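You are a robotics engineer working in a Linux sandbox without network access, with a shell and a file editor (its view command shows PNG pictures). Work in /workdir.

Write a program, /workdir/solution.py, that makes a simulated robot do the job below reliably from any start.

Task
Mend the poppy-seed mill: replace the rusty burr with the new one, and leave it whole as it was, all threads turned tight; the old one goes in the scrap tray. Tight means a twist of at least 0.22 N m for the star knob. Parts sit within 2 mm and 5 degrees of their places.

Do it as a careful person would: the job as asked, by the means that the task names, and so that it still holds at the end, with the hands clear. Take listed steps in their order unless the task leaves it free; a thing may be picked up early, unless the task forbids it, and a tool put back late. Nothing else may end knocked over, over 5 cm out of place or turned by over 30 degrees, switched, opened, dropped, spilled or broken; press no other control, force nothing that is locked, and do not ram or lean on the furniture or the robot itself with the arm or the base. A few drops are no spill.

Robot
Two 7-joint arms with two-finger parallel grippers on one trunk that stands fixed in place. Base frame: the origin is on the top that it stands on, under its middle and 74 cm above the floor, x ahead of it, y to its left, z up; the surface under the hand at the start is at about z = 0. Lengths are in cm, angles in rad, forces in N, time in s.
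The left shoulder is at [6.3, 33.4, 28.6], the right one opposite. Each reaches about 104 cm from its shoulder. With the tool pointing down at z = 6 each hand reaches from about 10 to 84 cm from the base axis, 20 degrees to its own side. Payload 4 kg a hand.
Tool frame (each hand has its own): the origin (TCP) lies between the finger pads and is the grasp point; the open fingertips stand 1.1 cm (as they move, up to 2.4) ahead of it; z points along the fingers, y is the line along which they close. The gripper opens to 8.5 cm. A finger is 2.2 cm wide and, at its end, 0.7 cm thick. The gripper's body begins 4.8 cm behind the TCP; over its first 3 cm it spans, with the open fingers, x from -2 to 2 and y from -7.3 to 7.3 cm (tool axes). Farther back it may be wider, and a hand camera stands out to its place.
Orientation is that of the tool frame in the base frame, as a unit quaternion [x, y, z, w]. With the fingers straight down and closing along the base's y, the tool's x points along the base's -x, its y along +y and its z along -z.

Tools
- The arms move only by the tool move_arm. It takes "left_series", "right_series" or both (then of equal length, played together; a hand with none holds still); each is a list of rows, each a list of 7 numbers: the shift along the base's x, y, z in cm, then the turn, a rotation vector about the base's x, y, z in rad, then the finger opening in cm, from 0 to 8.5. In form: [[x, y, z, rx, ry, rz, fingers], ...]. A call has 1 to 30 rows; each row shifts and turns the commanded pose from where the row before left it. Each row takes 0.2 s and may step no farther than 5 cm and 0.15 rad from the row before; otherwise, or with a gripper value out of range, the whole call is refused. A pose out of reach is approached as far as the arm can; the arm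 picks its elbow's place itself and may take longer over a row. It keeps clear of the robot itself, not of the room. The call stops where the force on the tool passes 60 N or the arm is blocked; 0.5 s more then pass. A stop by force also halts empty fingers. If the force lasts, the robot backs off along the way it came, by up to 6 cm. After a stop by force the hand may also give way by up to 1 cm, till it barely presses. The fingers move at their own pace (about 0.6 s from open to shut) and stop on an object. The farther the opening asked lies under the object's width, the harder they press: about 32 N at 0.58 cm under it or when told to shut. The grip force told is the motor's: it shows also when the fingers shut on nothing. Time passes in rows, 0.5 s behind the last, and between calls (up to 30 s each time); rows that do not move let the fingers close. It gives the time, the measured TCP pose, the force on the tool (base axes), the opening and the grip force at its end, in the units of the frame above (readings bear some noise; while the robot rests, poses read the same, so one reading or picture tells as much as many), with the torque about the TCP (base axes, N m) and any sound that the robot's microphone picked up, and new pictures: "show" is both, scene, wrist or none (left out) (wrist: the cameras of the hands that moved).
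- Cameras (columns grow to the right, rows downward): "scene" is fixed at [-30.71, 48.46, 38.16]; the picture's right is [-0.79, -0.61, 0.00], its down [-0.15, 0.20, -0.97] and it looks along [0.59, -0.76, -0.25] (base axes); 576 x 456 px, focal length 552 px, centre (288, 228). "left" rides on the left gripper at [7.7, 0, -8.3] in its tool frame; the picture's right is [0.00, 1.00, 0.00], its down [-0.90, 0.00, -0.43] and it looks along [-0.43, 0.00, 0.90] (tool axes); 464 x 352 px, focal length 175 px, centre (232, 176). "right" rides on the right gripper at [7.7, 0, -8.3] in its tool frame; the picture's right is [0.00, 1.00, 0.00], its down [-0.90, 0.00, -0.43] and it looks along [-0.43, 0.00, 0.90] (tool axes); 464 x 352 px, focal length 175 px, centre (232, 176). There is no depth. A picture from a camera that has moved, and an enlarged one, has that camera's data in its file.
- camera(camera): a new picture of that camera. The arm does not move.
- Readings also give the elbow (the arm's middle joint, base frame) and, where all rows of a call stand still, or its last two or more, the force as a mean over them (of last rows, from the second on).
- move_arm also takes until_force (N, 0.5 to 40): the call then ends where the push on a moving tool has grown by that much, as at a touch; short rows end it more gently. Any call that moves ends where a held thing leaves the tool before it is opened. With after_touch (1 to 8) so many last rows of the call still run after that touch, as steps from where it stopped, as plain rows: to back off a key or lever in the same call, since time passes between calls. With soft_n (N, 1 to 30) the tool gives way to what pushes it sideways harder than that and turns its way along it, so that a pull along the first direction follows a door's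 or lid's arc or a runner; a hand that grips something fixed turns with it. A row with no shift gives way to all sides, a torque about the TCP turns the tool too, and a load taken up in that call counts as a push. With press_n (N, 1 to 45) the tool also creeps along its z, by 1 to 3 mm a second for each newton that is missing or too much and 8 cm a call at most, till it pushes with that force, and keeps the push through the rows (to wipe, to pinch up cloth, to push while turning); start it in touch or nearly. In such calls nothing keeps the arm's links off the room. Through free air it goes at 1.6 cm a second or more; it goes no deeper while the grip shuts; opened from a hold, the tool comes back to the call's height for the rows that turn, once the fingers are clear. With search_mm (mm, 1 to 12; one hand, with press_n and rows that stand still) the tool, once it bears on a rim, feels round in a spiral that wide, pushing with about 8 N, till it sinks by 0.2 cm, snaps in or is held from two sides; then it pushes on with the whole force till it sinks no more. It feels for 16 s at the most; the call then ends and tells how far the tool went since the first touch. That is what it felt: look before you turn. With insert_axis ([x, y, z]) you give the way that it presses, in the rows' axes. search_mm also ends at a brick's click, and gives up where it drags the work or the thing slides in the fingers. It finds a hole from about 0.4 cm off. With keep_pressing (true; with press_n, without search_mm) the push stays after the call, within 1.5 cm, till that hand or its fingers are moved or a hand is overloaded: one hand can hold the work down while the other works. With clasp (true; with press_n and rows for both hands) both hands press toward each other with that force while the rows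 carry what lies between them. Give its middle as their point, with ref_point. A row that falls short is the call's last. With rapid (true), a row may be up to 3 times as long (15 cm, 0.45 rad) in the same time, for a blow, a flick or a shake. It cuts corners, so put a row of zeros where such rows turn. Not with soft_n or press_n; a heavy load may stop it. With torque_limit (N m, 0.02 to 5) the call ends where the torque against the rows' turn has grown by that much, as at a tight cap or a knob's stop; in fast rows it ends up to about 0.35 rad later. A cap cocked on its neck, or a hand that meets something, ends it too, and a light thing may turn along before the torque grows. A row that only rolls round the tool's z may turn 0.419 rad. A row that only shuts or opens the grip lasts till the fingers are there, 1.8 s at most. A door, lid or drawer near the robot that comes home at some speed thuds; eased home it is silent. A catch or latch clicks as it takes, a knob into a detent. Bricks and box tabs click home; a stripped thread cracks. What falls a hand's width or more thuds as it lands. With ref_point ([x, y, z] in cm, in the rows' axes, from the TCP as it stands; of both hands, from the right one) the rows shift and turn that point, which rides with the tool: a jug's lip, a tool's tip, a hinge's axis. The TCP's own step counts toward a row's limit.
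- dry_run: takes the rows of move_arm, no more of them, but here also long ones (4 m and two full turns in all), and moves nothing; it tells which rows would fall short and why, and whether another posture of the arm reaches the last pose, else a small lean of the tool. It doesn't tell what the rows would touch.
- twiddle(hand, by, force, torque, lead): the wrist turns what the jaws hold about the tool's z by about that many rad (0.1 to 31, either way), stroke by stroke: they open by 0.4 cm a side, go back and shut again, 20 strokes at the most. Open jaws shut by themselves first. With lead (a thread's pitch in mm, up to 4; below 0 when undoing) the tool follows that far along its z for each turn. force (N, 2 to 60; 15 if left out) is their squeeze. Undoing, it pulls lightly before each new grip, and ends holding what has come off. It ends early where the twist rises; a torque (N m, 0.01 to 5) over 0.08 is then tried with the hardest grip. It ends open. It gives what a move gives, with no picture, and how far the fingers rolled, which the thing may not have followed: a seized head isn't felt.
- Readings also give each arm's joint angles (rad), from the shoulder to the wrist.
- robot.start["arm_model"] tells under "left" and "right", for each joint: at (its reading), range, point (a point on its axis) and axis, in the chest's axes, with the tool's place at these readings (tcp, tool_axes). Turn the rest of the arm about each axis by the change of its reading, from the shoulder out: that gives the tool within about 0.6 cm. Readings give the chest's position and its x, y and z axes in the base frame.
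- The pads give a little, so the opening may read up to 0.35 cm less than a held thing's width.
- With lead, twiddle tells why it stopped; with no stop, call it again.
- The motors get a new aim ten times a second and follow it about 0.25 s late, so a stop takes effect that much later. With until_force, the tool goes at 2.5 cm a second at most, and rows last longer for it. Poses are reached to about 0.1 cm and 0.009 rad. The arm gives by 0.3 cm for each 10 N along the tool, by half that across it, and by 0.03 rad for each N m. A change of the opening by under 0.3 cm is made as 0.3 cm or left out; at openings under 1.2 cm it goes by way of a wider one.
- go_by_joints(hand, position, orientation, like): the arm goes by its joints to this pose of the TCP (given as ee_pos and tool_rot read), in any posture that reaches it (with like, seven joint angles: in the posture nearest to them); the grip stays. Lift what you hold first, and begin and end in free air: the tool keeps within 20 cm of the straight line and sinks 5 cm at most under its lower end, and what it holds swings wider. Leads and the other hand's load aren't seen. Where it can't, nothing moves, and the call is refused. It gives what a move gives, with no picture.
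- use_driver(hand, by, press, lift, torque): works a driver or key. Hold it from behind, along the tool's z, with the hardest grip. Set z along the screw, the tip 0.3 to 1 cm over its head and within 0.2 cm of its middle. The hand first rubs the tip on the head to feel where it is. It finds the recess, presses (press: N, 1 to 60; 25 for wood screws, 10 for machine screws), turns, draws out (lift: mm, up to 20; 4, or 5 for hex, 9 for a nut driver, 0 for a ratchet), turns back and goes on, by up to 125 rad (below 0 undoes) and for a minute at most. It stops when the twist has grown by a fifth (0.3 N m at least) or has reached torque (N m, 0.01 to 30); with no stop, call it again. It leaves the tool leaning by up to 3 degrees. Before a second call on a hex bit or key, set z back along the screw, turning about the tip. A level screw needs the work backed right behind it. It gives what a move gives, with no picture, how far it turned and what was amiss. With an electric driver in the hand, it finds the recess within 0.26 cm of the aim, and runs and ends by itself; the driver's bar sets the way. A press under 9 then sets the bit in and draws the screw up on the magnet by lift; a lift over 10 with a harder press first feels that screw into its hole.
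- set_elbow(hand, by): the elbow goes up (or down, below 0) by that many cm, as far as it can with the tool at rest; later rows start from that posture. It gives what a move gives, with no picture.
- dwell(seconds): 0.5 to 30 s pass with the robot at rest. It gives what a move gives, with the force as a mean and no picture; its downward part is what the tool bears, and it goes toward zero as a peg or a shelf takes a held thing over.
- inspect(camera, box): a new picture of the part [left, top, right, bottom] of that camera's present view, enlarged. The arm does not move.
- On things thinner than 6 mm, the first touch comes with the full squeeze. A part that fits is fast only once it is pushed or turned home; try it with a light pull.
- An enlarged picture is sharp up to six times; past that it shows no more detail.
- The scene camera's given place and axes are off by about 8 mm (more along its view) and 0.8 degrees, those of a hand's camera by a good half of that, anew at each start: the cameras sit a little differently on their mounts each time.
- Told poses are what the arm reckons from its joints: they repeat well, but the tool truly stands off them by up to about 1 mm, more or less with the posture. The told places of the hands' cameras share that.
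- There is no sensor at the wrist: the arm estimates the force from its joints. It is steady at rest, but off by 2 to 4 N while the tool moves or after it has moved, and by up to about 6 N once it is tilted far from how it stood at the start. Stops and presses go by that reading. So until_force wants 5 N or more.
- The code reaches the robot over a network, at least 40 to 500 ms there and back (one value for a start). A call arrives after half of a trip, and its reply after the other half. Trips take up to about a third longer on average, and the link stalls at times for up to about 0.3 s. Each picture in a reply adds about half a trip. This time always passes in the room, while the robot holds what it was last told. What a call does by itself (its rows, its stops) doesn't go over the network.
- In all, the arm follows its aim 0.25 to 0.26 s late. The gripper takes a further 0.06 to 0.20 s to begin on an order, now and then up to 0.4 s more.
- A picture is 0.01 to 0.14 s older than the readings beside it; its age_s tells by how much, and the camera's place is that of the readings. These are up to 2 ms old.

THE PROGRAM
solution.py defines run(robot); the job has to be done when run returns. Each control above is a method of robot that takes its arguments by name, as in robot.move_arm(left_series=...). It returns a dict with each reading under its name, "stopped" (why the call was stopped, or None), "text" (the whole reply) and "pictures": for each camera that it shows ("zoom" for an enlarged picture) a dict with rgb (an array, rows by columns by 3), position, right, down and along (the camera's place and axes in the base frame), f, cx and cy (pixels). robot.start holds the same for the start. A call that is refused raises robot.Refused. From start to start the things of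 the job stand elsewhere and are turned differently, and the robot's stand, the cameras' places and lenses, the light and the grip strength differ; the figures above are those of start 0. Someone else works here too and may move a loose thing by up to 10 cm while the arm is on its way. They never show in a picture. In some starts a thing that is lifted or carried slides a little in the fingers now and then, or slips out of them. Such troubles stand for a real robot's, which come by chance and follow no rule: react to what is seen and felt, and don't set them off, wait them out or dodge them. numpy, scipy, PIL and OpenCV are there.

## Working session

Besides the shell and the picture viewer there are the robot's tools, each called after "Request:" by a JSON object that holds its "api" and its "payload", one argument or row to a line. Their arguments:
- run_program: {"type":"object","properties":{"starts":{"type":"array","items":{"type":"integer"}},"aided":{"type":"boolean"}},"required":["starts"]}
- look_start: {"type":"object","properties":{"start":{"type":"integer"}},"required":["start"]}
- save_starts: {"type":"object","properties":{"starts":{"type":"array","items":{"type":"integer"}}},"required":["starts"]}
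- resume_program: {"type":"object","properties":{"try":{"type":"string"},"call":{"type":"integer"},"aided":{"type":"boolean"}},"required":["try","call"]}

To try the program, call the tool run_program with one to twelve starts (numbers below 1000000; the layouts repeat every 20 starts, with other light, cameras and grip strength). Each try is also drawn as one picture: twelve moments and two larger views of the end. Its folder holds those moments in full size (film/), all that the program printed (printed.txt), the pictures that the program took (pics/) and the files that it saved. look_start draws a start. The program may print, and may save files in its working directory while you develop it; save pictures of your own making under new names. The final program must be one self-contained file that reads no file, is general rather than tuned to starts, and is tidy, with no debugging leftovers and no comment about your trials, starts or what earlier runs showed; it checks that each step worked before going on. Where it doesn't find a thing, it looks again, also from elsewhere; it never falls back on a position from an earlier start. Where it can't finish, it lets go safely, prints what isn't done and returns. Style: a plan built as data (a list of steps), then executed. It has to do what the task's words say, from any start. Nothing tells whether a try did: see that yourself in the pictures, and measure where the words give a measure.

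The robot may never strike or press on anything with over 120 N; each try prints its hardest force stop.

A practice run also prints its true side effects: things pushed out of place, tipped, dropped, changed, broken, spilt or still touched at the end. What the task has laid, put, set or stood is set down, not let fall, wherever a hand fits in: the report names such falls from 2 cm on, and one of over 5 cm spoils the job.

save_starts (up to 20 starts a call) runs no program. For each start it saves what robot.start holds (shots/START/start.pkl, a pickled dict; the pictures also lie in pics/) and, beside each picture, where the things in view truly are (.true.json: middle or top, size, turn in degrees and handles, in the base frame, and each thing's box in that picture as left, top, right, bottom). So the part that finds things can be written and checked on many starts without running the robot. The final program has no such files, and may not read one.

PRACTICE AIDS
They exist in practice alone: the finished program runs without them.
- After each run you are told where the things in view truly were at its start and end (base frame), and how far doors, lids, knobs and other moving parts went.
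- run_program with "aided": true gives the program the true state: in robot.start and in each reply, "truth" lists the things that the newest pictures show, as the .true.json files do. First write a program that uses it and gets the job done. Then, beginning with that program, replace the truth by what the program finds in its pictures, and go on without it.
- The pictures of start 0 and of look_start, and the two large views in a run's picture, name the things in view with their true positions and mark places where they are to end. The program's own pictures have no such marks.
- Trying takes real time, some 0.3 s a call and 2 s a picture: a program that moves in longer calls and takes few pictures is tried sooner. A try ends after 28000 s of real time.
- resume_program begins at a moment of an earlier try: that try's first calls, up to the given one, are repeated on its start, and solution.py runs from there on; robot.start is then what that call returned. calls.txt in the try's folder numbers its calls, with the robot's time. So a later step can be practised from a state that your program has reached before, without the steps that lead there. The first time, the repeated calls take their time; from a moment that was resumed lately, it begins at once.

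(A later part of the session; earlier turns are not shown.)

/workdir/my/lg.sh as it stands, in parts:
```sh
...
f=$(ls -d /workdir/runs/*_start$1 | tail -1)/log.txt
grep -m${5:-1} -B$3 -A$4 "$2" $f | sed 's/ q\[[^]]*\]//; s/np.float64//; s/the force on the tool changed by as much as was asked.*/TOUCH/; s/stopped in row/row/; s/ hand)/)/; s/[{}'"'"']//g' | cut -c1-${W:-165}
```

Request:
{"api": "run_program", "payload": {
  "starts": [700,702,703,705,707,709,713,716],
  "aided": true
}}

```text
start 700: the program ran to its end; ended at 2222 s after 650 calls; force stops 0; side effects: pm runner was dropped, not set down; picture: runs/022_start700/film.png
truly, at the start (base frame, cm): poppy-seed mill base middle [32.5, -15.8, 8.9], turned -94.0 degrees; new burr middle [17.4, -24.9, 1.4], turned -127.0 degrees; hopper with crank middle [33.9, -18.0, 13.0], turned -59.0 degrees; brass collar middle [32.5, -15.8, 16.4], turned -94.0 degrees; star knob middle [32.5, -15.8, 18.2], turned -94.0 degrees; rusty burr middle [32.5, -15.8, 8.6], turned -94.0 degrees; scrap top [23.7, 5.1, 0.4], turned -65.0 degrees; leaflet middle [58.1, -31.1, 13.3], turned -84.0 degrees
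truly, at the end (base frame, cm): poppy-seed mill base middle [32.5, -15.8, 8.9], turned -94.0 degrees; new burr middle [40.1, -1.7, 1.8], turned 122.0 degrees; hopper with crank middle [60.4, -1.3, 4.8], turned -77.0 degrees; brass collar middle [37.1, -0.5, 1.2], turned 29.0 degrees; star knob middle [47.1, 8.7, 1.3], turned 45.0 degrees; rusty burr middle [32.5, -15.8, 8.6], turned -94.0 degrees; scrap top [23.7, 5.1, 0.4], turned -65.0 degrees; yeast trial stand middle [30.5, 54.0, 4.9], turned -90.0 degrees; blue bung middle [37.4, 33.5, 1.3], turned -82.0 degrees; leaflet middle [58.1, -31.1, 13.3], turned -84.0 degrees; yellow airlock cap middle [30.5, 26.0, 0.7], turned -90.0 degrees; blue airlock cap middle [23.5, 26.0, 0.7], turned -90.0 degrees
694s FAIL new burr 577s tilts 133>133>133>133>133>133>133>133>133>133 true 134 mishaps 10 he new burr doesn't show where it should
1153s OK star knob 168s tilts 180>91>0 true 0 mishaps 1 
1385s OK star knob 192s tilts 180>91>0 true 0 mishaps 1 
1415s set the brass collar aside: the brass collar doesn't touch down where it should
1897s FAIL brass collar 351s tilts 95 true 90 mishaps 10 hing on the way down to the brass collar
2095s OK hopper 82s tilts 44>0 true 0 mishaps 1 
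2222s The mill is mended.

start 702: the program ran to its end; ended at 2344 s after 737 calls; force stops 0; side effects: pm runner was dropped, not set down; pm burr was dropped, not set down; picture: runs/022_start702/film.png
truly, at the start (base frame, cm): poppy-seed mill base middle [16.4, -9.9, 8.9], turned -75.0 degrees; new burr middle [36.6, -8.4, 1.4], turned 106.0 degrees; hopper with crank middle [18.4, -11.6, 13.0], turned -40.0 degrees; brass collar middle [16.4, -9.9, 16.4], turned -75.0 degrees; star knob middle [16.4, -9.9, 18.2], turned -75.0 degrees; rusty burr middle [16.4, -9.9, 8.6], turned -75.0 degrees; scrap top [29.6, 14.0, 0.4], turned -115.0 degrees; leaflet middle [55.4, -21.2, 13.3], turned -90.0 degrees; scrap tray middle [29.6, 14.0, 1.1], turned -115.0 degrees
truly, at the end (base frame, cm): poppy-seed mill base middle [16.4, -9.9, 8.9], turned -75.0 degrees; new burr middle [27.0, -9.0, 1.8], turned -154.0 degrees; hopper with crank middle [15.5, -37.7, 3.1], turned -167.0 degrees; brass collar middle [46.0, 17.1, 0.6], turned -68.0 degrees; star knob middle [28.6, -5.6, 1.4], turned 39.0 degrees; rusty burr middle [16.3, -9.9, 8.6], turned -75.0 degrees; scrap top [29.5, 14.0, 0.4], turned -115.0 degrees
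707s FAIL new burr 601s tilts 176>179>132>132>132>132>132>132>132>132 true 134 mishaps 10 he new burr doesn't show where it should
1089s OK star knob 87s tilts 55 true 0 mishaps 0 
1222s OK star knob 94s tilts 91>0 true 60 mishaps 0 
1379s OK brass collar 64s tilts 88 true 176 mishaps 0 
1624s OK brass collar 60s tilts 91 true 180 mishaps 0 
1944s OK hopper 210s tilts 83 true 0 mishaps 0 
2338s FAIL hopper 294s tilts 83 true 82 mishaps 10 T: neither hand finds a way
2344s The mill is mended.

start 703: the program ran to its end; ended at 2493 s after 752 calls; force stops 0; side effects: pm runner was dropped, not set down; pm burr was dropped, not set down; picture: runs/022_start703/film.png
truly, at the start (base frame, cm): poppy-seed mill base middle [37.0, 3.4, 8.9], turned -77.0 degrees; new burr middle [20.8, -23.7, 1.4], turned -132.0 degrees; hopper with crank middle [38.9, 1.7, 13.0], turned -42.0 degrees; brass collar middle [37.0, 3.4, 16.4], turned -77.0 degrees; star knob middle [37.0, 3.4, 18.2], turned -77.0 degrees; rusty burr middle [37.0, 3.4, 8.6], turned -77.0 degrees; scrap top [14.8, 2.5, 0.4], turned -5.0 degrees; leaflet middle [63.2, -22.2, 13.3], turned -94.0 degrees
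truly, at the end (base frame, cm): poppy-seed mill base middle [37.0, 3.4, 8.9], turned -77.0 degrees; new burr middle [35.2, -23.7, 1.8], turned -56.0 degrees; hopper with crank middle [50.8, 8.8, 4.8], turned -114.0 degrees; brass collar middle [26.4, 14.8, 0.6], turned -177.0 degrees; star knob middle [33.0, -19.7, 1.3], turned -14.0 degrees; rusty burr middle [37.0, 3.4, 8.6], turned -76.0 degrees; scrap top [14.8, 2.5, 0.4], turned -5.0 degrees; blue bung middle [37.5, 43.0, 1.3], turned -90.0 degrees; yellow airlock cap middle [30.5, 36.0, 0.7], turned -90.0 degrees; red airlock cap middle [37.5, 36.0, 0.7], turned -90.0 degrees; blue airlock cap middle [23.5, 36.0, 0.7], turned -90.0 degrees
811s FAIL new burr 687s tilts 179>180>133>132>132>132>133>132>134>132 true 134 mishaps 10 he new burr doesn't show where it should
1397s OK star knob 292s tilts 177>92>55 true 0 mishaps 2 
1528s OK star knob 93s tilts 57 true 0 mishaps 0 
1822s OK brass collar 219s tilts 89>0 true 0 mishaps 4 
1966s OK brass collar 97s tilts 89>0 true 0 mishaps 0 
1973s set the hopper aside: the hopper has moved
1997s set the hopper aside: it slipped out of the fingers
2005s   found hopper [37.0, 3.0, 8.0] tilt 0
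2165s OK hopper 85s tilts 44>0 true 0 mishaps 1 
2462s OK hopper 222s tilts 144>84>0 true 0 mishaps 1 
2493s The mill is mended.

start 705: the program ran to its end; ended at 3078 s after 913 calls; force stops 0; side effects: pm burr was dropped, not set down; pm runner was dropped, not set down; picture: runs/022_start705/film.png
truly, at the start (base frame, cm): poppy-seed mill base middle [39.0, 9.7, 8.9], turned -113.0 degrees; new burr middle [11.7, 2.9, 1.4], turned -82.0 degrees; hopper with crank middle [39.6, 7.1, 13.0], turned -78.0 degrees; brass collar middle [39.0, 9.7, 16.4], turned -113.0 degrees; star knob middle [39.0, 9.7, 18.2], turned -113.0 degrees; rusty burr middle [39.0, 9.7, 8.6], turned -113.0 degrees; scrap top [19.5, 14.3, 0.4], turned -96.0 degrees; leaflet middle [53.0, -33.0, 13.3], turned -105.0 degrees; red airlock cap middle [32.5, 36.0, 0.7], turned -90.0 degrees; blue bung middle [32.5, 43.0, 1.3], turned -90.0 degrees; yellow airlock cap middle [25.5, 36.0, 0.7], turned -90.0 degrees; red bung middle [25.5, 43.0, 1.3], turned -90.0 degrees; blue airlock cap middle [18.5, 36.0, 0.7], turned -90.0 degrees; yellow bung middle [18.5, 43.0, 1.3], turned -90.0 degrees
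truly, at the end (base frame, cm): poppy-seed mill base middle [39.0, 9.7, 8.9], turned -113.0 degrees; new burr middle [27.8, -16.2, 1.8], turned 7.0 degrees; hopper with crank middle [57.3, 6.4, 4.8], turned -22.0 degrees; brass collar middle [28.3, -7.8, 0.6], turned 145.0 degrees; star knob middle [24.9, -12.4, 1.4], turned 48.0 degrees; rusty burr middle [39.0, 9.7, 8.6], turned -113.0 degrees; scrap top [19.5, 14.3, 0.4], turned -96.0 degrees; blue bung middle [32.5, 43.0, 1.3], turned -90.0 degrees; leaflet middle [51.6, -33.4, 13.3], turned -101.0 degrees; red bung middle [25.5, 43.0, 1.3], turned -90.0 degrees; red airlock cap middle [32.5, 36.0, 0.7], turned -90.0 degrees; yellow airlock cap middle [25.5, 36.0, 0.7], turned -90.0 degrees; yellow bung middle [18.5, 43.0, 1.3], turned -90.0 degrees; blue airlock cap middle [18.5, 36.0, 0.7], turned -90.0 degrees; yeast trial stand middle [25.5, 64.0, 4.9], turned -90.0 degrees
truly, parts that move: stand mixer beater turns from 0 (shut) to 180 (open) degrees: 0 at the start, 0 to 0 on the way, 0 at the end
899s FAIL new burr 792s tilts 133>133>132>133>133>132>133>133>133>132 true 134 mishaps 10 he new burr doesn't show where it should
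1681s OK star knob 484s tilts 177>90 true 0 mishaps 8 
1865s OK star knob 144s tilts 57 true 0 mishaps 0 
2426s OK brass collar 263s tilts 90 true 180 mishaps 4 
2812s OK hopper 261s tilts 42>44>44>0 true 0 mishaps 3 
3071s OK hopper 178s tilts 81 true 0 mishaps 0 
3078s The mill is mended.

start 707: the program ran to its end; ended at 2199 s after 732 calls; force stops 0; side effects: pm runner was dropped, not set down; pm burr was dropped, not set down; picture: runs/022_start707/film.png
truly, at the start (base frame, cm): poppy-seed mill base middle [31.7, -2.3, 8.9], turned -77.0 degrees; new burr middle [29.5, -20.5, 1.4], turned 101.0 degrees; hopper with crank middle [33.6, -4.1, 13.0], turned -42.0 degrees; brass collar middle [31.7, -2.3, 16.4], turned -77.0 degrees; star knob middle [31.7, -2.3, 18.2], turned -77.0 degrees; rusty burr middle [31.7, -2.3, 8.6], turned -77.0 degrees; scrap top [18.0, 15.6, 0.4], turned -112.0 degrees; leaflet middle [59.9, -28.0, 13.3], turned -94.0 degrees; scrap tray middle [18.0, 15.6, 1.1], turned -112.0 degrees; red airlock cap middle [37.5, 36.0, 0.7], turned -90.0 degrees; yellow airlock cap middle [30.5, 36.0, 0.7], turned -90.0 degrees
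truly, at the end (base frame, cm): poppy-seed mill base middle [31.7, -2.3, 8.9], turned -77.0 degrees; new burr middle [30.4, 8.7, 1.8], turned -87.0 degrees; hopper with crank middle [54.8, 4.4, 4.8], turned -39.0 degrees; brass collar middle [50.3, -5.3, 1.2], turned 112.0 degrees; star knob middle [34.3, 12.8, 1.3], turned 74.0 degrees; rusty burr middle [31.7, -2.3, 8.6], turned -77.0 degrees; scrap top [18.0, 15.6, 0.4], turned -112.0 degrees; blue bung middle [37.5, 43.0, 1.3], turned -90.0 degrees; yellow bung middle [23.5, 43.0, 1.3], turned -90.0 degrees; yellow airlock cap middle [30.5, 36.0, 0.7], turned -90.0 degrees; red airlock cap middle [37.5, 36.0, 0.7], turned -90.0 degrees; blue airlock cap middle [23.5, 36.0, 0.7], turned -90.0 degrees; yeast trial stand middle [30.5, 64.0, 4.9], turned -90.0 degrees
690s FAIL new burr 557s tilts 132>132>134>134>134>134>134>134>134>134 true 134 mishaps 10 he new burr doesn't show where it should
1438s OK star knob 490s tilts 177>91>57>57 true 0 mishaps 4 
1557s OK star knob 84s tilts 55 true 0 mishaps 0 
1890s FAIL brass collar 227s tilts 90>90 true 90 mishaps 10 T: neither hand finds a way
2199s The mill is mended.

start 709: the program ran to its end; ended at 2197 s after 710 calls; force stops 0; side effects: none; picture: runs/022_start709/film.png
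truly, at the start (base frame, cm): poppy-seed mill base middle [20.2, -9.3, 8.9], turned -72.0 degrees; new burr middle [36.0, -22.5, 1.4], turned -21.0 degrees; hopper with crank middle [22.3, -10.8, 13.0], turned -37.0 degrees; brass collar middle [20.2, -9.3, 16.4], turned -72.0 degrees; star knob middle [20.2, -9.3, 18.2], turned -72.0 degrees; rusty burr middle [20.2, -9.3, 8.6], turned -72.0 degrees; scrap top [21.8, 12.2, 0.4], turned -69.0 degrees; leaflet middle [55.6, -21.8, 13.3], turned -83.0 degrees
truly, at the end (base frame, cm): poppy-seed mill base middle [20.2, -9.2, 8.9], turned -72.0 degrees; new burr middle [41.3, 17.6, 1.8], turned -60.0 degrees; hopper with crank middle [28.8, -20.9, 4.2], turned -41.0 degrees; brass collar middle [37.9, 14.0, 0.6], turned -75.0 degrees; star knob middle [32.5, -0.6, 1.3], turned -150.0 degrees; rusty burr middle [20.2, -9.2, 8.6], turned -72.0 degrees; scrap top [30.4, 21.7, 0.4], turned -78.0 degrees; red bung middle [30.5, 38.0, 1.3], turned -90.0 degrees; blue bung middle [37.5, 38.0, 1.3], turned -90.0 degrees; yellow bung middle [23.5, 38.0, 1.3], turned -90.0 degrees; yeast trial stand middle [30.5, 59.0, 4.9], turned -90.0 degrees; yellow airlock cap middle [30.5, 31.0, 0.7], turned -90.0 degrees; red airlock cap middle [37.5, 31.0, 0.7], turned -90.0 degrees; blue airlock cap middle [23.5, 31.0, 0.7], turned -90.0 degrees
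858s FAIL new burr 756s tilts 135>133>134>133>134>133>134>134>133>134 true 134 mishaps 10 he new burr doesn't show where it should
1118s OK star knob 0s tilts  true 0 mishaps 0 
1894s OK star knob 455s tilts 180>91>57>57>55>0 true 0 mishaps 4 
1943s OK brass collar 0s tilts  true 0 mishaps 0 
1961s OK brass collar 0s tilts  true 0 mishaps 0 
2186s FAIL hopper 158s tilts 44 true 43 mishaps 10 T: neither hand finds a way
2197s The mill is mended.

start 713: the program ran to its end; ended at 2389 s after 705 calls; force stops 0; side effects: none; picture: runs/022_start713/film.png
truly, at the start (base frame, cm): poppy-seed mill base middle [13.9, -12.3, 8.9], turned -103.0 degrees; new burr middle [30.0, -12.1, 1.4], turned 90.0 degrees; hopper with crank middle [14.9, -14.7, 13.0], turned -68.0 degrees; brass collar middle [13.9, -12.3, 16.4], turned -103.0 degrees; star knob middle [13.9, -12.3, 18.2], turned -103.0 degrees; rusty burr middle [13.9, -12.3, 8.6], turned -103.0 degrees; scrap top [25.5, 7.4, 0.4], turned -66.0 degrees; leaflet middle [51.9, -28.7, 13.3], turned -84.0 degrees; scrap tray middle [25.5, 7.4, 1.1], turned -66.0 degrees
truly, at the end (base frame, cm): poppy-seed mill base middle [13.9, -12.3, 8.9], turned -103.0 degrees; new burr middle [24.6, -16.0, 1.8], turned -78.0 degrees; hopper with crank middle [37.6, 9.4, 4.8], turned -95.0 degrees; brass collar middle [57.6, 10.1, 0.6], turned 73.0 degrees; rusty burr middle [13.9, -12.3, 8.6], turned -103.0 degrees; scrap top [25.5, 7.4, 0.4], turned -66.0 degrees; leaflet middle [54.7, -28.4, 13.3], turned -85.0 degrees; red airlock cap middle [32.5, 26.0, 0.7], turned -90.0 degrees; yellow airlock cap middle [25.5, 26.0, 0.7], turned -90.0 degrees
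847s FAIL new burr 692s tilts 178>179>133>134>133>135>133>135>134>133 true 134 mishaps 10 he new burr doesn't show where it should
1946s OK brass collar 68s tilts 90 true 0 mishaps 0 
2040s OK brass collar 56s tilts 90>0 true 180 mishaps 1 
2352s OK hopper 242s tilts 43>0 true 0 mishaps 6 
2378s OK hopper 0s tilts  true 0 mishaps 0 
2389s The mill is mended.

start 716: the program ran to its end; ended at 3555 s after 1381 calls; force stops 0; side effects: pm knob on the floor; pm runner was dropped, not set down; pm burr was dropped, not set down; picture: runs/022_start716/film.png
truly, at the start (base frame, cm): poppy-seed mill base middle [32.4, -8.9, 8.9], turned -67.0 degrees; new burr middle [18.9, -27.6, 1.4], turned 171.0 degrees; hopper with crank middle [34.6, -10.3, 13.0], turned -32.0 degrees; brass collar middle [32.4, -8.9, 16.4], turned -67.0 degrees; star knob middle [32.4, -8.9, 18.2], turned -67.0 degrees; rusty burr middle [32.4, -8.9, 8.6], turned -67.0 degrees; scrap top [22.4, 11.4, 0.4], turned -74.0 degrees; leaflet middle [62.8, -23.9, 13.3], turned -82.0 degrees
truly, at the end (base frame, cm): poppy-seed mill base middle [32.4, -8.9, 8.9], turned -67.0 degrees; new burr middle [39.7, 8.7, 1.4], turned 110.0 degrees; hopper with crank middle [33.6, -32.1, 4.8], turned -51.0 degrees; brass collar middle [39.7, 8.2, 3.4], turned -127.0 degrees; rusty burr middle [32.4, -8.9, 8.6], turned -67.0 degrees; scrap top [22.3, 11.4, 0.4], turned -74.0 degrees; red bung middle [30.5, 38.0, 1.3], turned -90.0 degrees; blue bung middle [37.5, 38.0, 1.3], turned -90.0 degrees; yellow bung middle [23.5, 38.0, 1.3], turned -90.0 degrees; yeast trial stand middle [30.5, 59.0, 4.9], turned -90.0 degrees; yellow airlock cap middle [30.5, 31.0, 0.7], turned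 -90.0 degrees; red airlock cap middle [37.5, 31.0, 0.7], turned -90.0 degrees; blue airlock cap middle [23.5, 31.0, 0.7], turned -90.0 degrees
297s OK new burr 43s tilts 1 true 180 mishaps 0 
1225s FAIL new burr 885s tilts 177>178>133>134>134>134>134>133>135>134 true 134 mishaps 10 he new burr doesn't show where it should
1461s unscrew the star knob and set it aside: the star knob doesn't touch down where it should
1923s FAIL star knob 411s tilts 84 true 60 mishaps 10 T: neither hand finds a way
2083s OK brass collar 89s tilts 86>0 true 0 mishaps 0 
3055s FAIL brass collar 886s tilts 92>91>102>90>91>90>87>91>90>90 true 180 mishaps 10 rass collar doesn't show where it should
3096s set the hopper aside: the hopper doesn't touch down where it should
3339s OK hopper 200s tilts 44>83>0 true 0 mishaps 2 
3540s OK hopper 97s tilts 43>0 true 0 mishaps 1 
3555s The mill is mended.
```

```bash
cd /workdir
f=runs/022_start707/log.txt; n=$(grep -n "doesn't show where" $f | sed -n 2p | cut -d: -f1); sed -n "$((n-40)),$((n))p" $f | grep -v "route\| g1 .*tilt 0.0" | sed 's/ q\[[^]]*\]//; s/np.float64//' | cut -c1-135; for s in 700 702 703 705 707 709 713 716; do grep -A1 "^  #.* l[0-9-]* .* w7.[67]" runs/022_start$s/log.txt | grep "new burr loose g1 .*tilt 134 yaw" | head -1 | awk -v s=$s '{print "022_" s ":" substr($1,2)}'; done > /tmp/l.txt; python3 my/sv.py my/a.png 4 $(cat /tmp/l.txt)
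```

```text
  #130 316.8 move l  -> [33.6, 10.35, 27.58] h66 l-5 F[-0.3, 0.6, 1.2] Tz-0.05 w7.73/0  
  #131 319.7 move l  -> [32.39, 9.24, 10.69] h109 l-10 F[-1.4, -0.1, 2.2] Tz-0.06 w7.73/0  
    S103 p66 new burr loose g1 merit 0.78 at [32.59, 8.5, 2.82] tilt 133.4 TRUE [32.2, 9.5, 1.9] tilt 134 yaw -113.0 0.3s
  #133 320.8 move l  -> [32.42, 9.13, 10.7] h109 l-10 F[-1.3, -0.4, 2.3] Tz0.12 w7.73/0  
  #134 324.2 move l {'until_force': 12} -> [32.35, 9.06, 3.67] h109 l-10 F[-0.5, 0.3, 0.8] Tz0.04 w7.73/0  
    S104 p67 new burr loose g1 merit 0.25 at [32.58, 8.51, 2.81] tilt 133.6 TRUE [32.2, 9.5, 1.9] tilt 134 yaw -113.0 0.3s
    S107 p69 new burr loose g49 merit 0.44 at [34.13, 6.1, 2.8] tilt 132.4 TRUE [32.2, 9.5, 1.9] tilt 134 yaw -113.0 1.4s
    NEAR new burr [33.5, 8.5] -> 0.39 [32.8, 8.1, 0.0] tilt 0
    S110 p70 new burr loose g49 merit 0.35 at [21.37, 13.83, 3.21] tilt 136.4 TRUE [32.2, 9.5, 1.9] tilt 134 yaw -113.0 1.4s
    NEAR new burr [22.0, 13.5] -> 0.23 [21.4, 13.8, 3.2] tilt 136
    S113 p71 new burr loose g49 merit 0.30 at [34.65, 4.71, 4.46] tilt 131.7 TRUE [32.2, 9.5, 1.9] tilt 134 yaw -113.0 1.0s
    NEAR new burr [37.0, -2.0] -> 0.21 [34.7, 4.7, 4.5] tilt 132
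>>> T: the new burr doesn't show where it should
```

View /workdir/my/a.png

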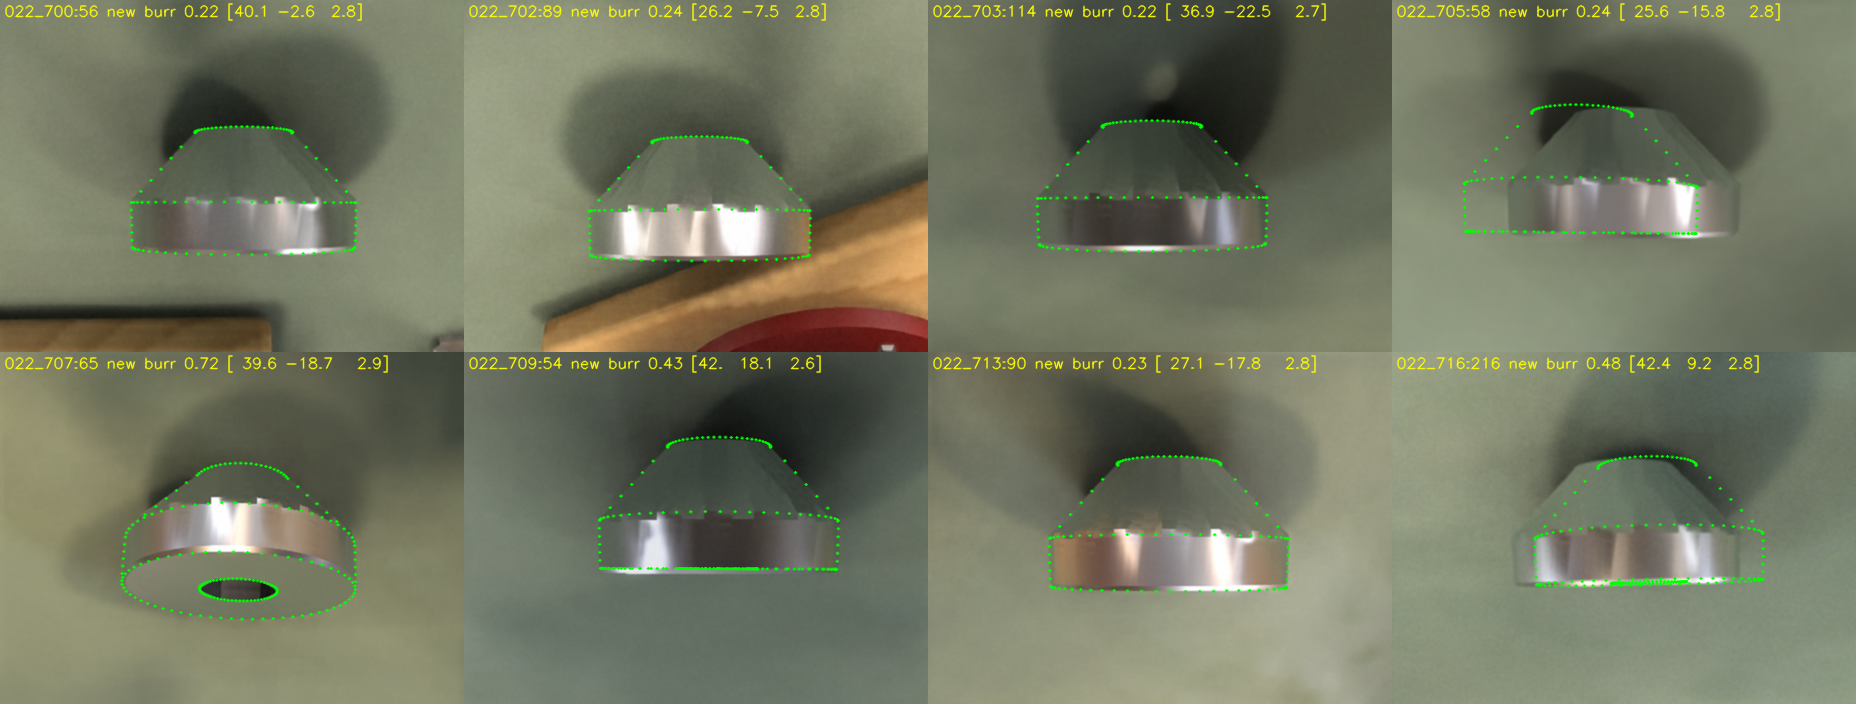

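```bash
cd /workdir; cat runs/022_*/log.txt | grep "^>>> T:\|setup trouble" | grep -v "new burr doesn't show" | sort | uniq -c | sort -rn | head -20; c() { grep -v "route\|NEAR\| g[136] .*tilt 0.0 TRUE" | sed 's/ q\[[^]]*\]//; s/np.float64//; s/the force on the tool changed by as much as was asked.*/TOUCH/' | cut -c1-140; }; echo; f=runs/022_start705/log.txt; n=$(grep -n "found star knob" $f | sed -n 2p | cut -d: -f1); sed -n "$n,$((n+75))p" $f | c | head -50
```

```text
     39 >>> T: neither hand finds a way
     18 >>> T: the fingers meet something on the way down to the brass collar
     10 >>> T: the star knob doesn't stand on the table
     10 >>> T: the brass collar doesn't show where it should
      8 >>> T: the new burr doesn't stand on the table
      8 >>> T: the hopper doesn't show where it should
      7 >>> T: the fingers meet something on the way down to the star knob
      4 setup trouble the star knob doesn't show where it should
      4 >>> T: the fingers meet something on the way down to the hopper
      3 setup trouble it slipped out of the fingers
      3 >>> T: it slipped out of the fingers
      2 setup trouble the fingers meet something on the way down to the brass collar
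      2 >>> T: the star knob doesn't touch down where it should
      2 >>> T: the hopper doesn't touch down where it should
      1 setup trouble the hopper has moved
      1 setup trouble the fingers meet something on the way down to the star knob
      1 setup trouble the brass collar doesn't show where it should
      1 >>> T: the star knob has moved
      1 >>> T: the hopper has moved

>>>   found star knob [27.0, -9.0, 2.0] tilt 90
>>> T: the star knob doesn't stand on the table
  #375 1399.7 move r  -> [28.13, -11.31, 10.05] h-61 l-28 F[1.4, 0.0, -0.3] Tz0.16 w5.52/0  
    S513 p250 star knob loose g1 merit 0.77 at [27.02, -9.15, 1.63] tilt 90.1 TRUE [27.6, -10.3, 1.7] tilt 90 yaw 30.0 0.3s
  #377 1401.4 move r  -> [28.29, -11.34, 10.09] h-60 l-28 F[0.3, -0.3, -1.3] Tz0.09 w5.52/0  
  #378 1405.4 move r {'until_force': 12} -> [28.15, -11.28, 3.35] h-60 l-28 F[0.4, 2.3, 1.3] Tz0.15 w5.52/0 stopped in row 15 (right hand): 
>>> T: the fingers meet something on the way down to the star knob
  #379 1407.6 move r  -> [28.17, -11.32, 10.06] h-60 l-28 F[3.1, 0.9, -0.3] Tz0.19 w5.52/0  
  #380 1436.4 move r  -> [28.35, -11.31, 10.11] h-60 l-28 F[1.3, -0.2, -2.0] Tz0.06 w5.52/0  
    S514 p251 star knob loose g1 merit 0.79 at [27.03, -9.12, 1.62] tilt 90.1 TRUE [27.6, -10.3, 1.7] tilt 90 yaw 30.0 0.3s
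  #382 1438.1 move r  -> [28.35, -11.31, 10.11] h-60 l-28 F[1.1, -0.2, -2.1] Tz0.04 w5.52/0  
  #383 1442.1 move r {'until_force': 12} -> [28.3, -11.23, 3.44] h-60 l-28 F[0.3, 1.6, -1.3] Tz0.13 w5.52/0 stopped in row 15 (right hand): 
>>> T: the fingers meet something on the way down to the star knob
  #384 1444.3 move r  -> [28.42, -11.32, 10.06] h-60 l-28 F[1.6, -0.2, -3.5] Tz0.07 w5.52/0  
```

```bash
cd /workdir; c() { grep -v "route\|NEAR\| g[136] .*tilt 0.0 TRUE" | sed 's/ q\[[^]]*\]//; s/np.float64//; s/the force on the tool changed by as much as was asked.*/TOUCH/' | cut -c1-125; }; grep -h -B1 "meet something on the way" runs/022_*/log.txt | grep -v "^--" | sed 's/ q\[[^]]*\]//' | paste - - | awk '{print $2,$8,$9,$10,$11,$12,$17,$NF}' | awk '!s[$6 $8 int($4)]++' | head -14; echo; f=runs/022_start709/log.txt; grep -A400 "found star knob" $f | grep "^>>>\|star knob hand\|until_force.: 6" | c | head -24; echo; f=runs/022_start713/log.txt; grep -B9 -m2 "hopper doesn't show" $f | c | tail -22
```

```text
1599.7 [36.91, 0.23, 5.72] h120 l-28 w4.76/1 collar
1761.8 [36.85, 0.23, 5.74] h120 l-29 w4.76/0 collar
1689.9 [36.22, -7.07, 3.57] h127 l30 w4.71/0 collar
1405.4 [28.15, -11.28, 3.35] h-60 l-28 w5.52/0 knob
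2289.7 [30.9, 3.18, 3.91] h-97 l-28 w4.75/0 collar
1116.5 [38.08, 14.05, 5.63] h-0 l0 w5.47/0 knob
1940.9 [37.93, 14.07, 3.75] h30 l0 w4.73/0 collar
1959.2 [37.96, 14.1, 3.75] h30 l-0 w4.73/0 collar
2236.2 [37.87, -27.27, 5.94] h-43 l30 w8.52/0 hopper
2276.5 [38.95, -27.08, 6.91] h-59 l30 w8.52/0 hopper
2287.7 [39.62, -26.97, 7.61] h-58 l30 w8.52/0 hopper

>>>   found star knob [28.0, 15.0, -0.0] tilt 0
>>>   found star knob [27.0, 16.0, -0.0] tilt 0
>>>   found star knob [53.0, 26.0, 3.0] tilt 180
    S621 p302 star knob hand g1 merit 0.81 at [32.3, -0.22, 7.83] tilt 92.1 TRUE [31.7, -1.4, 7.9] tilt 94 yaw 123.0 0.3s
  #452 1516.3 move r {'until_force': 6} -> [31.85, -0.8, 3.14] h60 l-29 F[-0.5, 1.0, 2.2] Tz0.06 w3.4/30 stopped in row 9 (ri
>>>   found star knob [32.0, -0.0, 2.0] tilt 91
>>> T: the star knob doesn't stand on the table
    S637 p311 star knob hand g1 merit 0.86 at [32.5, 0.01, 7.91] tilt 62.5 TRUE [31.9, -1.0, 8.5] tilt 62 yaw -151.0 0.3s
  #474 1592.4 move r {'until_force': 6} -> [32.07, -0.69, 3.07] h60 l-28 F[-1.3, -0.5, 2.0] Tz0.16 w3.33/31 stopped in row 13
>>>   found star knob [33.0, -0.0, 1.0] tilt 57
>>> T: the star knob doesn't stand on the table
    S679 p332 star knob hand g1 merit 0.75 at [32.48, -0.19, 7.56] tilt 32.3 TRUE [32.0, -1.0, 8.6] tilt 31 yaw -137.0 0.3s
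  #513 1709.3 move r {'until_force': 6} -> [32.32, -0.61, 3.41] h60 l-28 F[-2.3, 1.3, 2.6] Tz0.27 w3.33/31 stopped in row 14 
>>>   found star knob [32.0, -1.0, 1.0] tilt 57
>>> T: the star knob doesn't stand on the table
    S721 p353 star knob hand g1 merit 0.77 at [32.44, -0.18, 7.45] tilt 32.5 TRUE [32.0, -1.0, 8.5] tilt 32 yaw -139.0 0.3s
  #551 1825.2 move r {'until_force': 6} -> [32.23, -0.61, 3.35] h60 l-28 F[0.3, 0.0, 1.8] Tz0.16 w3.33/31 stopped in row 13 (
>>>   found star knob [32.0, -1.0, 1.0] tilt 55
>>> T: the star knob doesn't stand on the table
    S737 p362 star knob hand g1 merit 0.76 at [32.54, -0.54, 7.56] tilt 27.6 TRUE [31.9, -1.0, 8.6] tilt 27 yaw -150.0 0.2s
  #573 1887.5 move r {'until_force': 6} -> [32.43, -0.65, 3.34] h30 l-28 F[0.2, 0.3, 1.8] Tz0.16 w3.43/31 stopped in row 13 (
>>>   found star knob [33.0, -1.0, 0.0] tilt 0
>>> OK star knob 455s tilts 180>91>57>57>55>0 true 0 mishaps 4 
  #592 1921.7 move r {'until_force': 6} -> [37.99, 14.08, 2.41] h30 l0 F[1.9, 0.0, 1.5] Tz0.2 w2.52/31 stopped in row 15 (rig

  #680 2323.3 move l  -> [41.47, -26.66, 3.93] h-58 l30 F[-1.6, -1.6, 0.7] Tz0.42 w8.52/0  
  #681 2324.1 move l  -> [41.47, -26.67, 3.87] h-59 l30 F[-0.5, -1.2, 0.1] Tz0.37 w8.52/0  
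  #682 2325.0 move l  -> [41.46, -26.68, 3.84] h-59 l30 F[-0.4, -1.1, -0.4] Tz0.37 w8.52/0  
  #683 2325.9 move l  -> [41.45, -26.82, 3.96] h-59 l30 F[-1.4, -0.2, -1.3] Tz0.38 w8.52/0  
  #684 2327.7 move l  -> [41.45, -26.8, 3.93] h-59 l30 F[-1.7, -0.2, -1.3] Tz0.41 w7.27/33  
  #685 2331.1 move l {'until_force': 15} -> [41.36, -26.76, 10.93] h-59 l30 F[-0.4, 0.8, -6.0] Tz0.19 w7.25/31  
  #686 2333.7 move l  -> [31.15, -21.46, 9.87] h-90 l57 F[-0.7, -0.1, -2.1] Tz0.3 w7.13/28  
    S707 p369 hopper hand g1 merit 0.14 at [31.24, -21.93, 8.66] tilt 20.2 TRUE [30.7, -26.6, 6.6] tilt 86 yaw -113.0 0.4s
>>> T: the hopper doesn't show where it should
```

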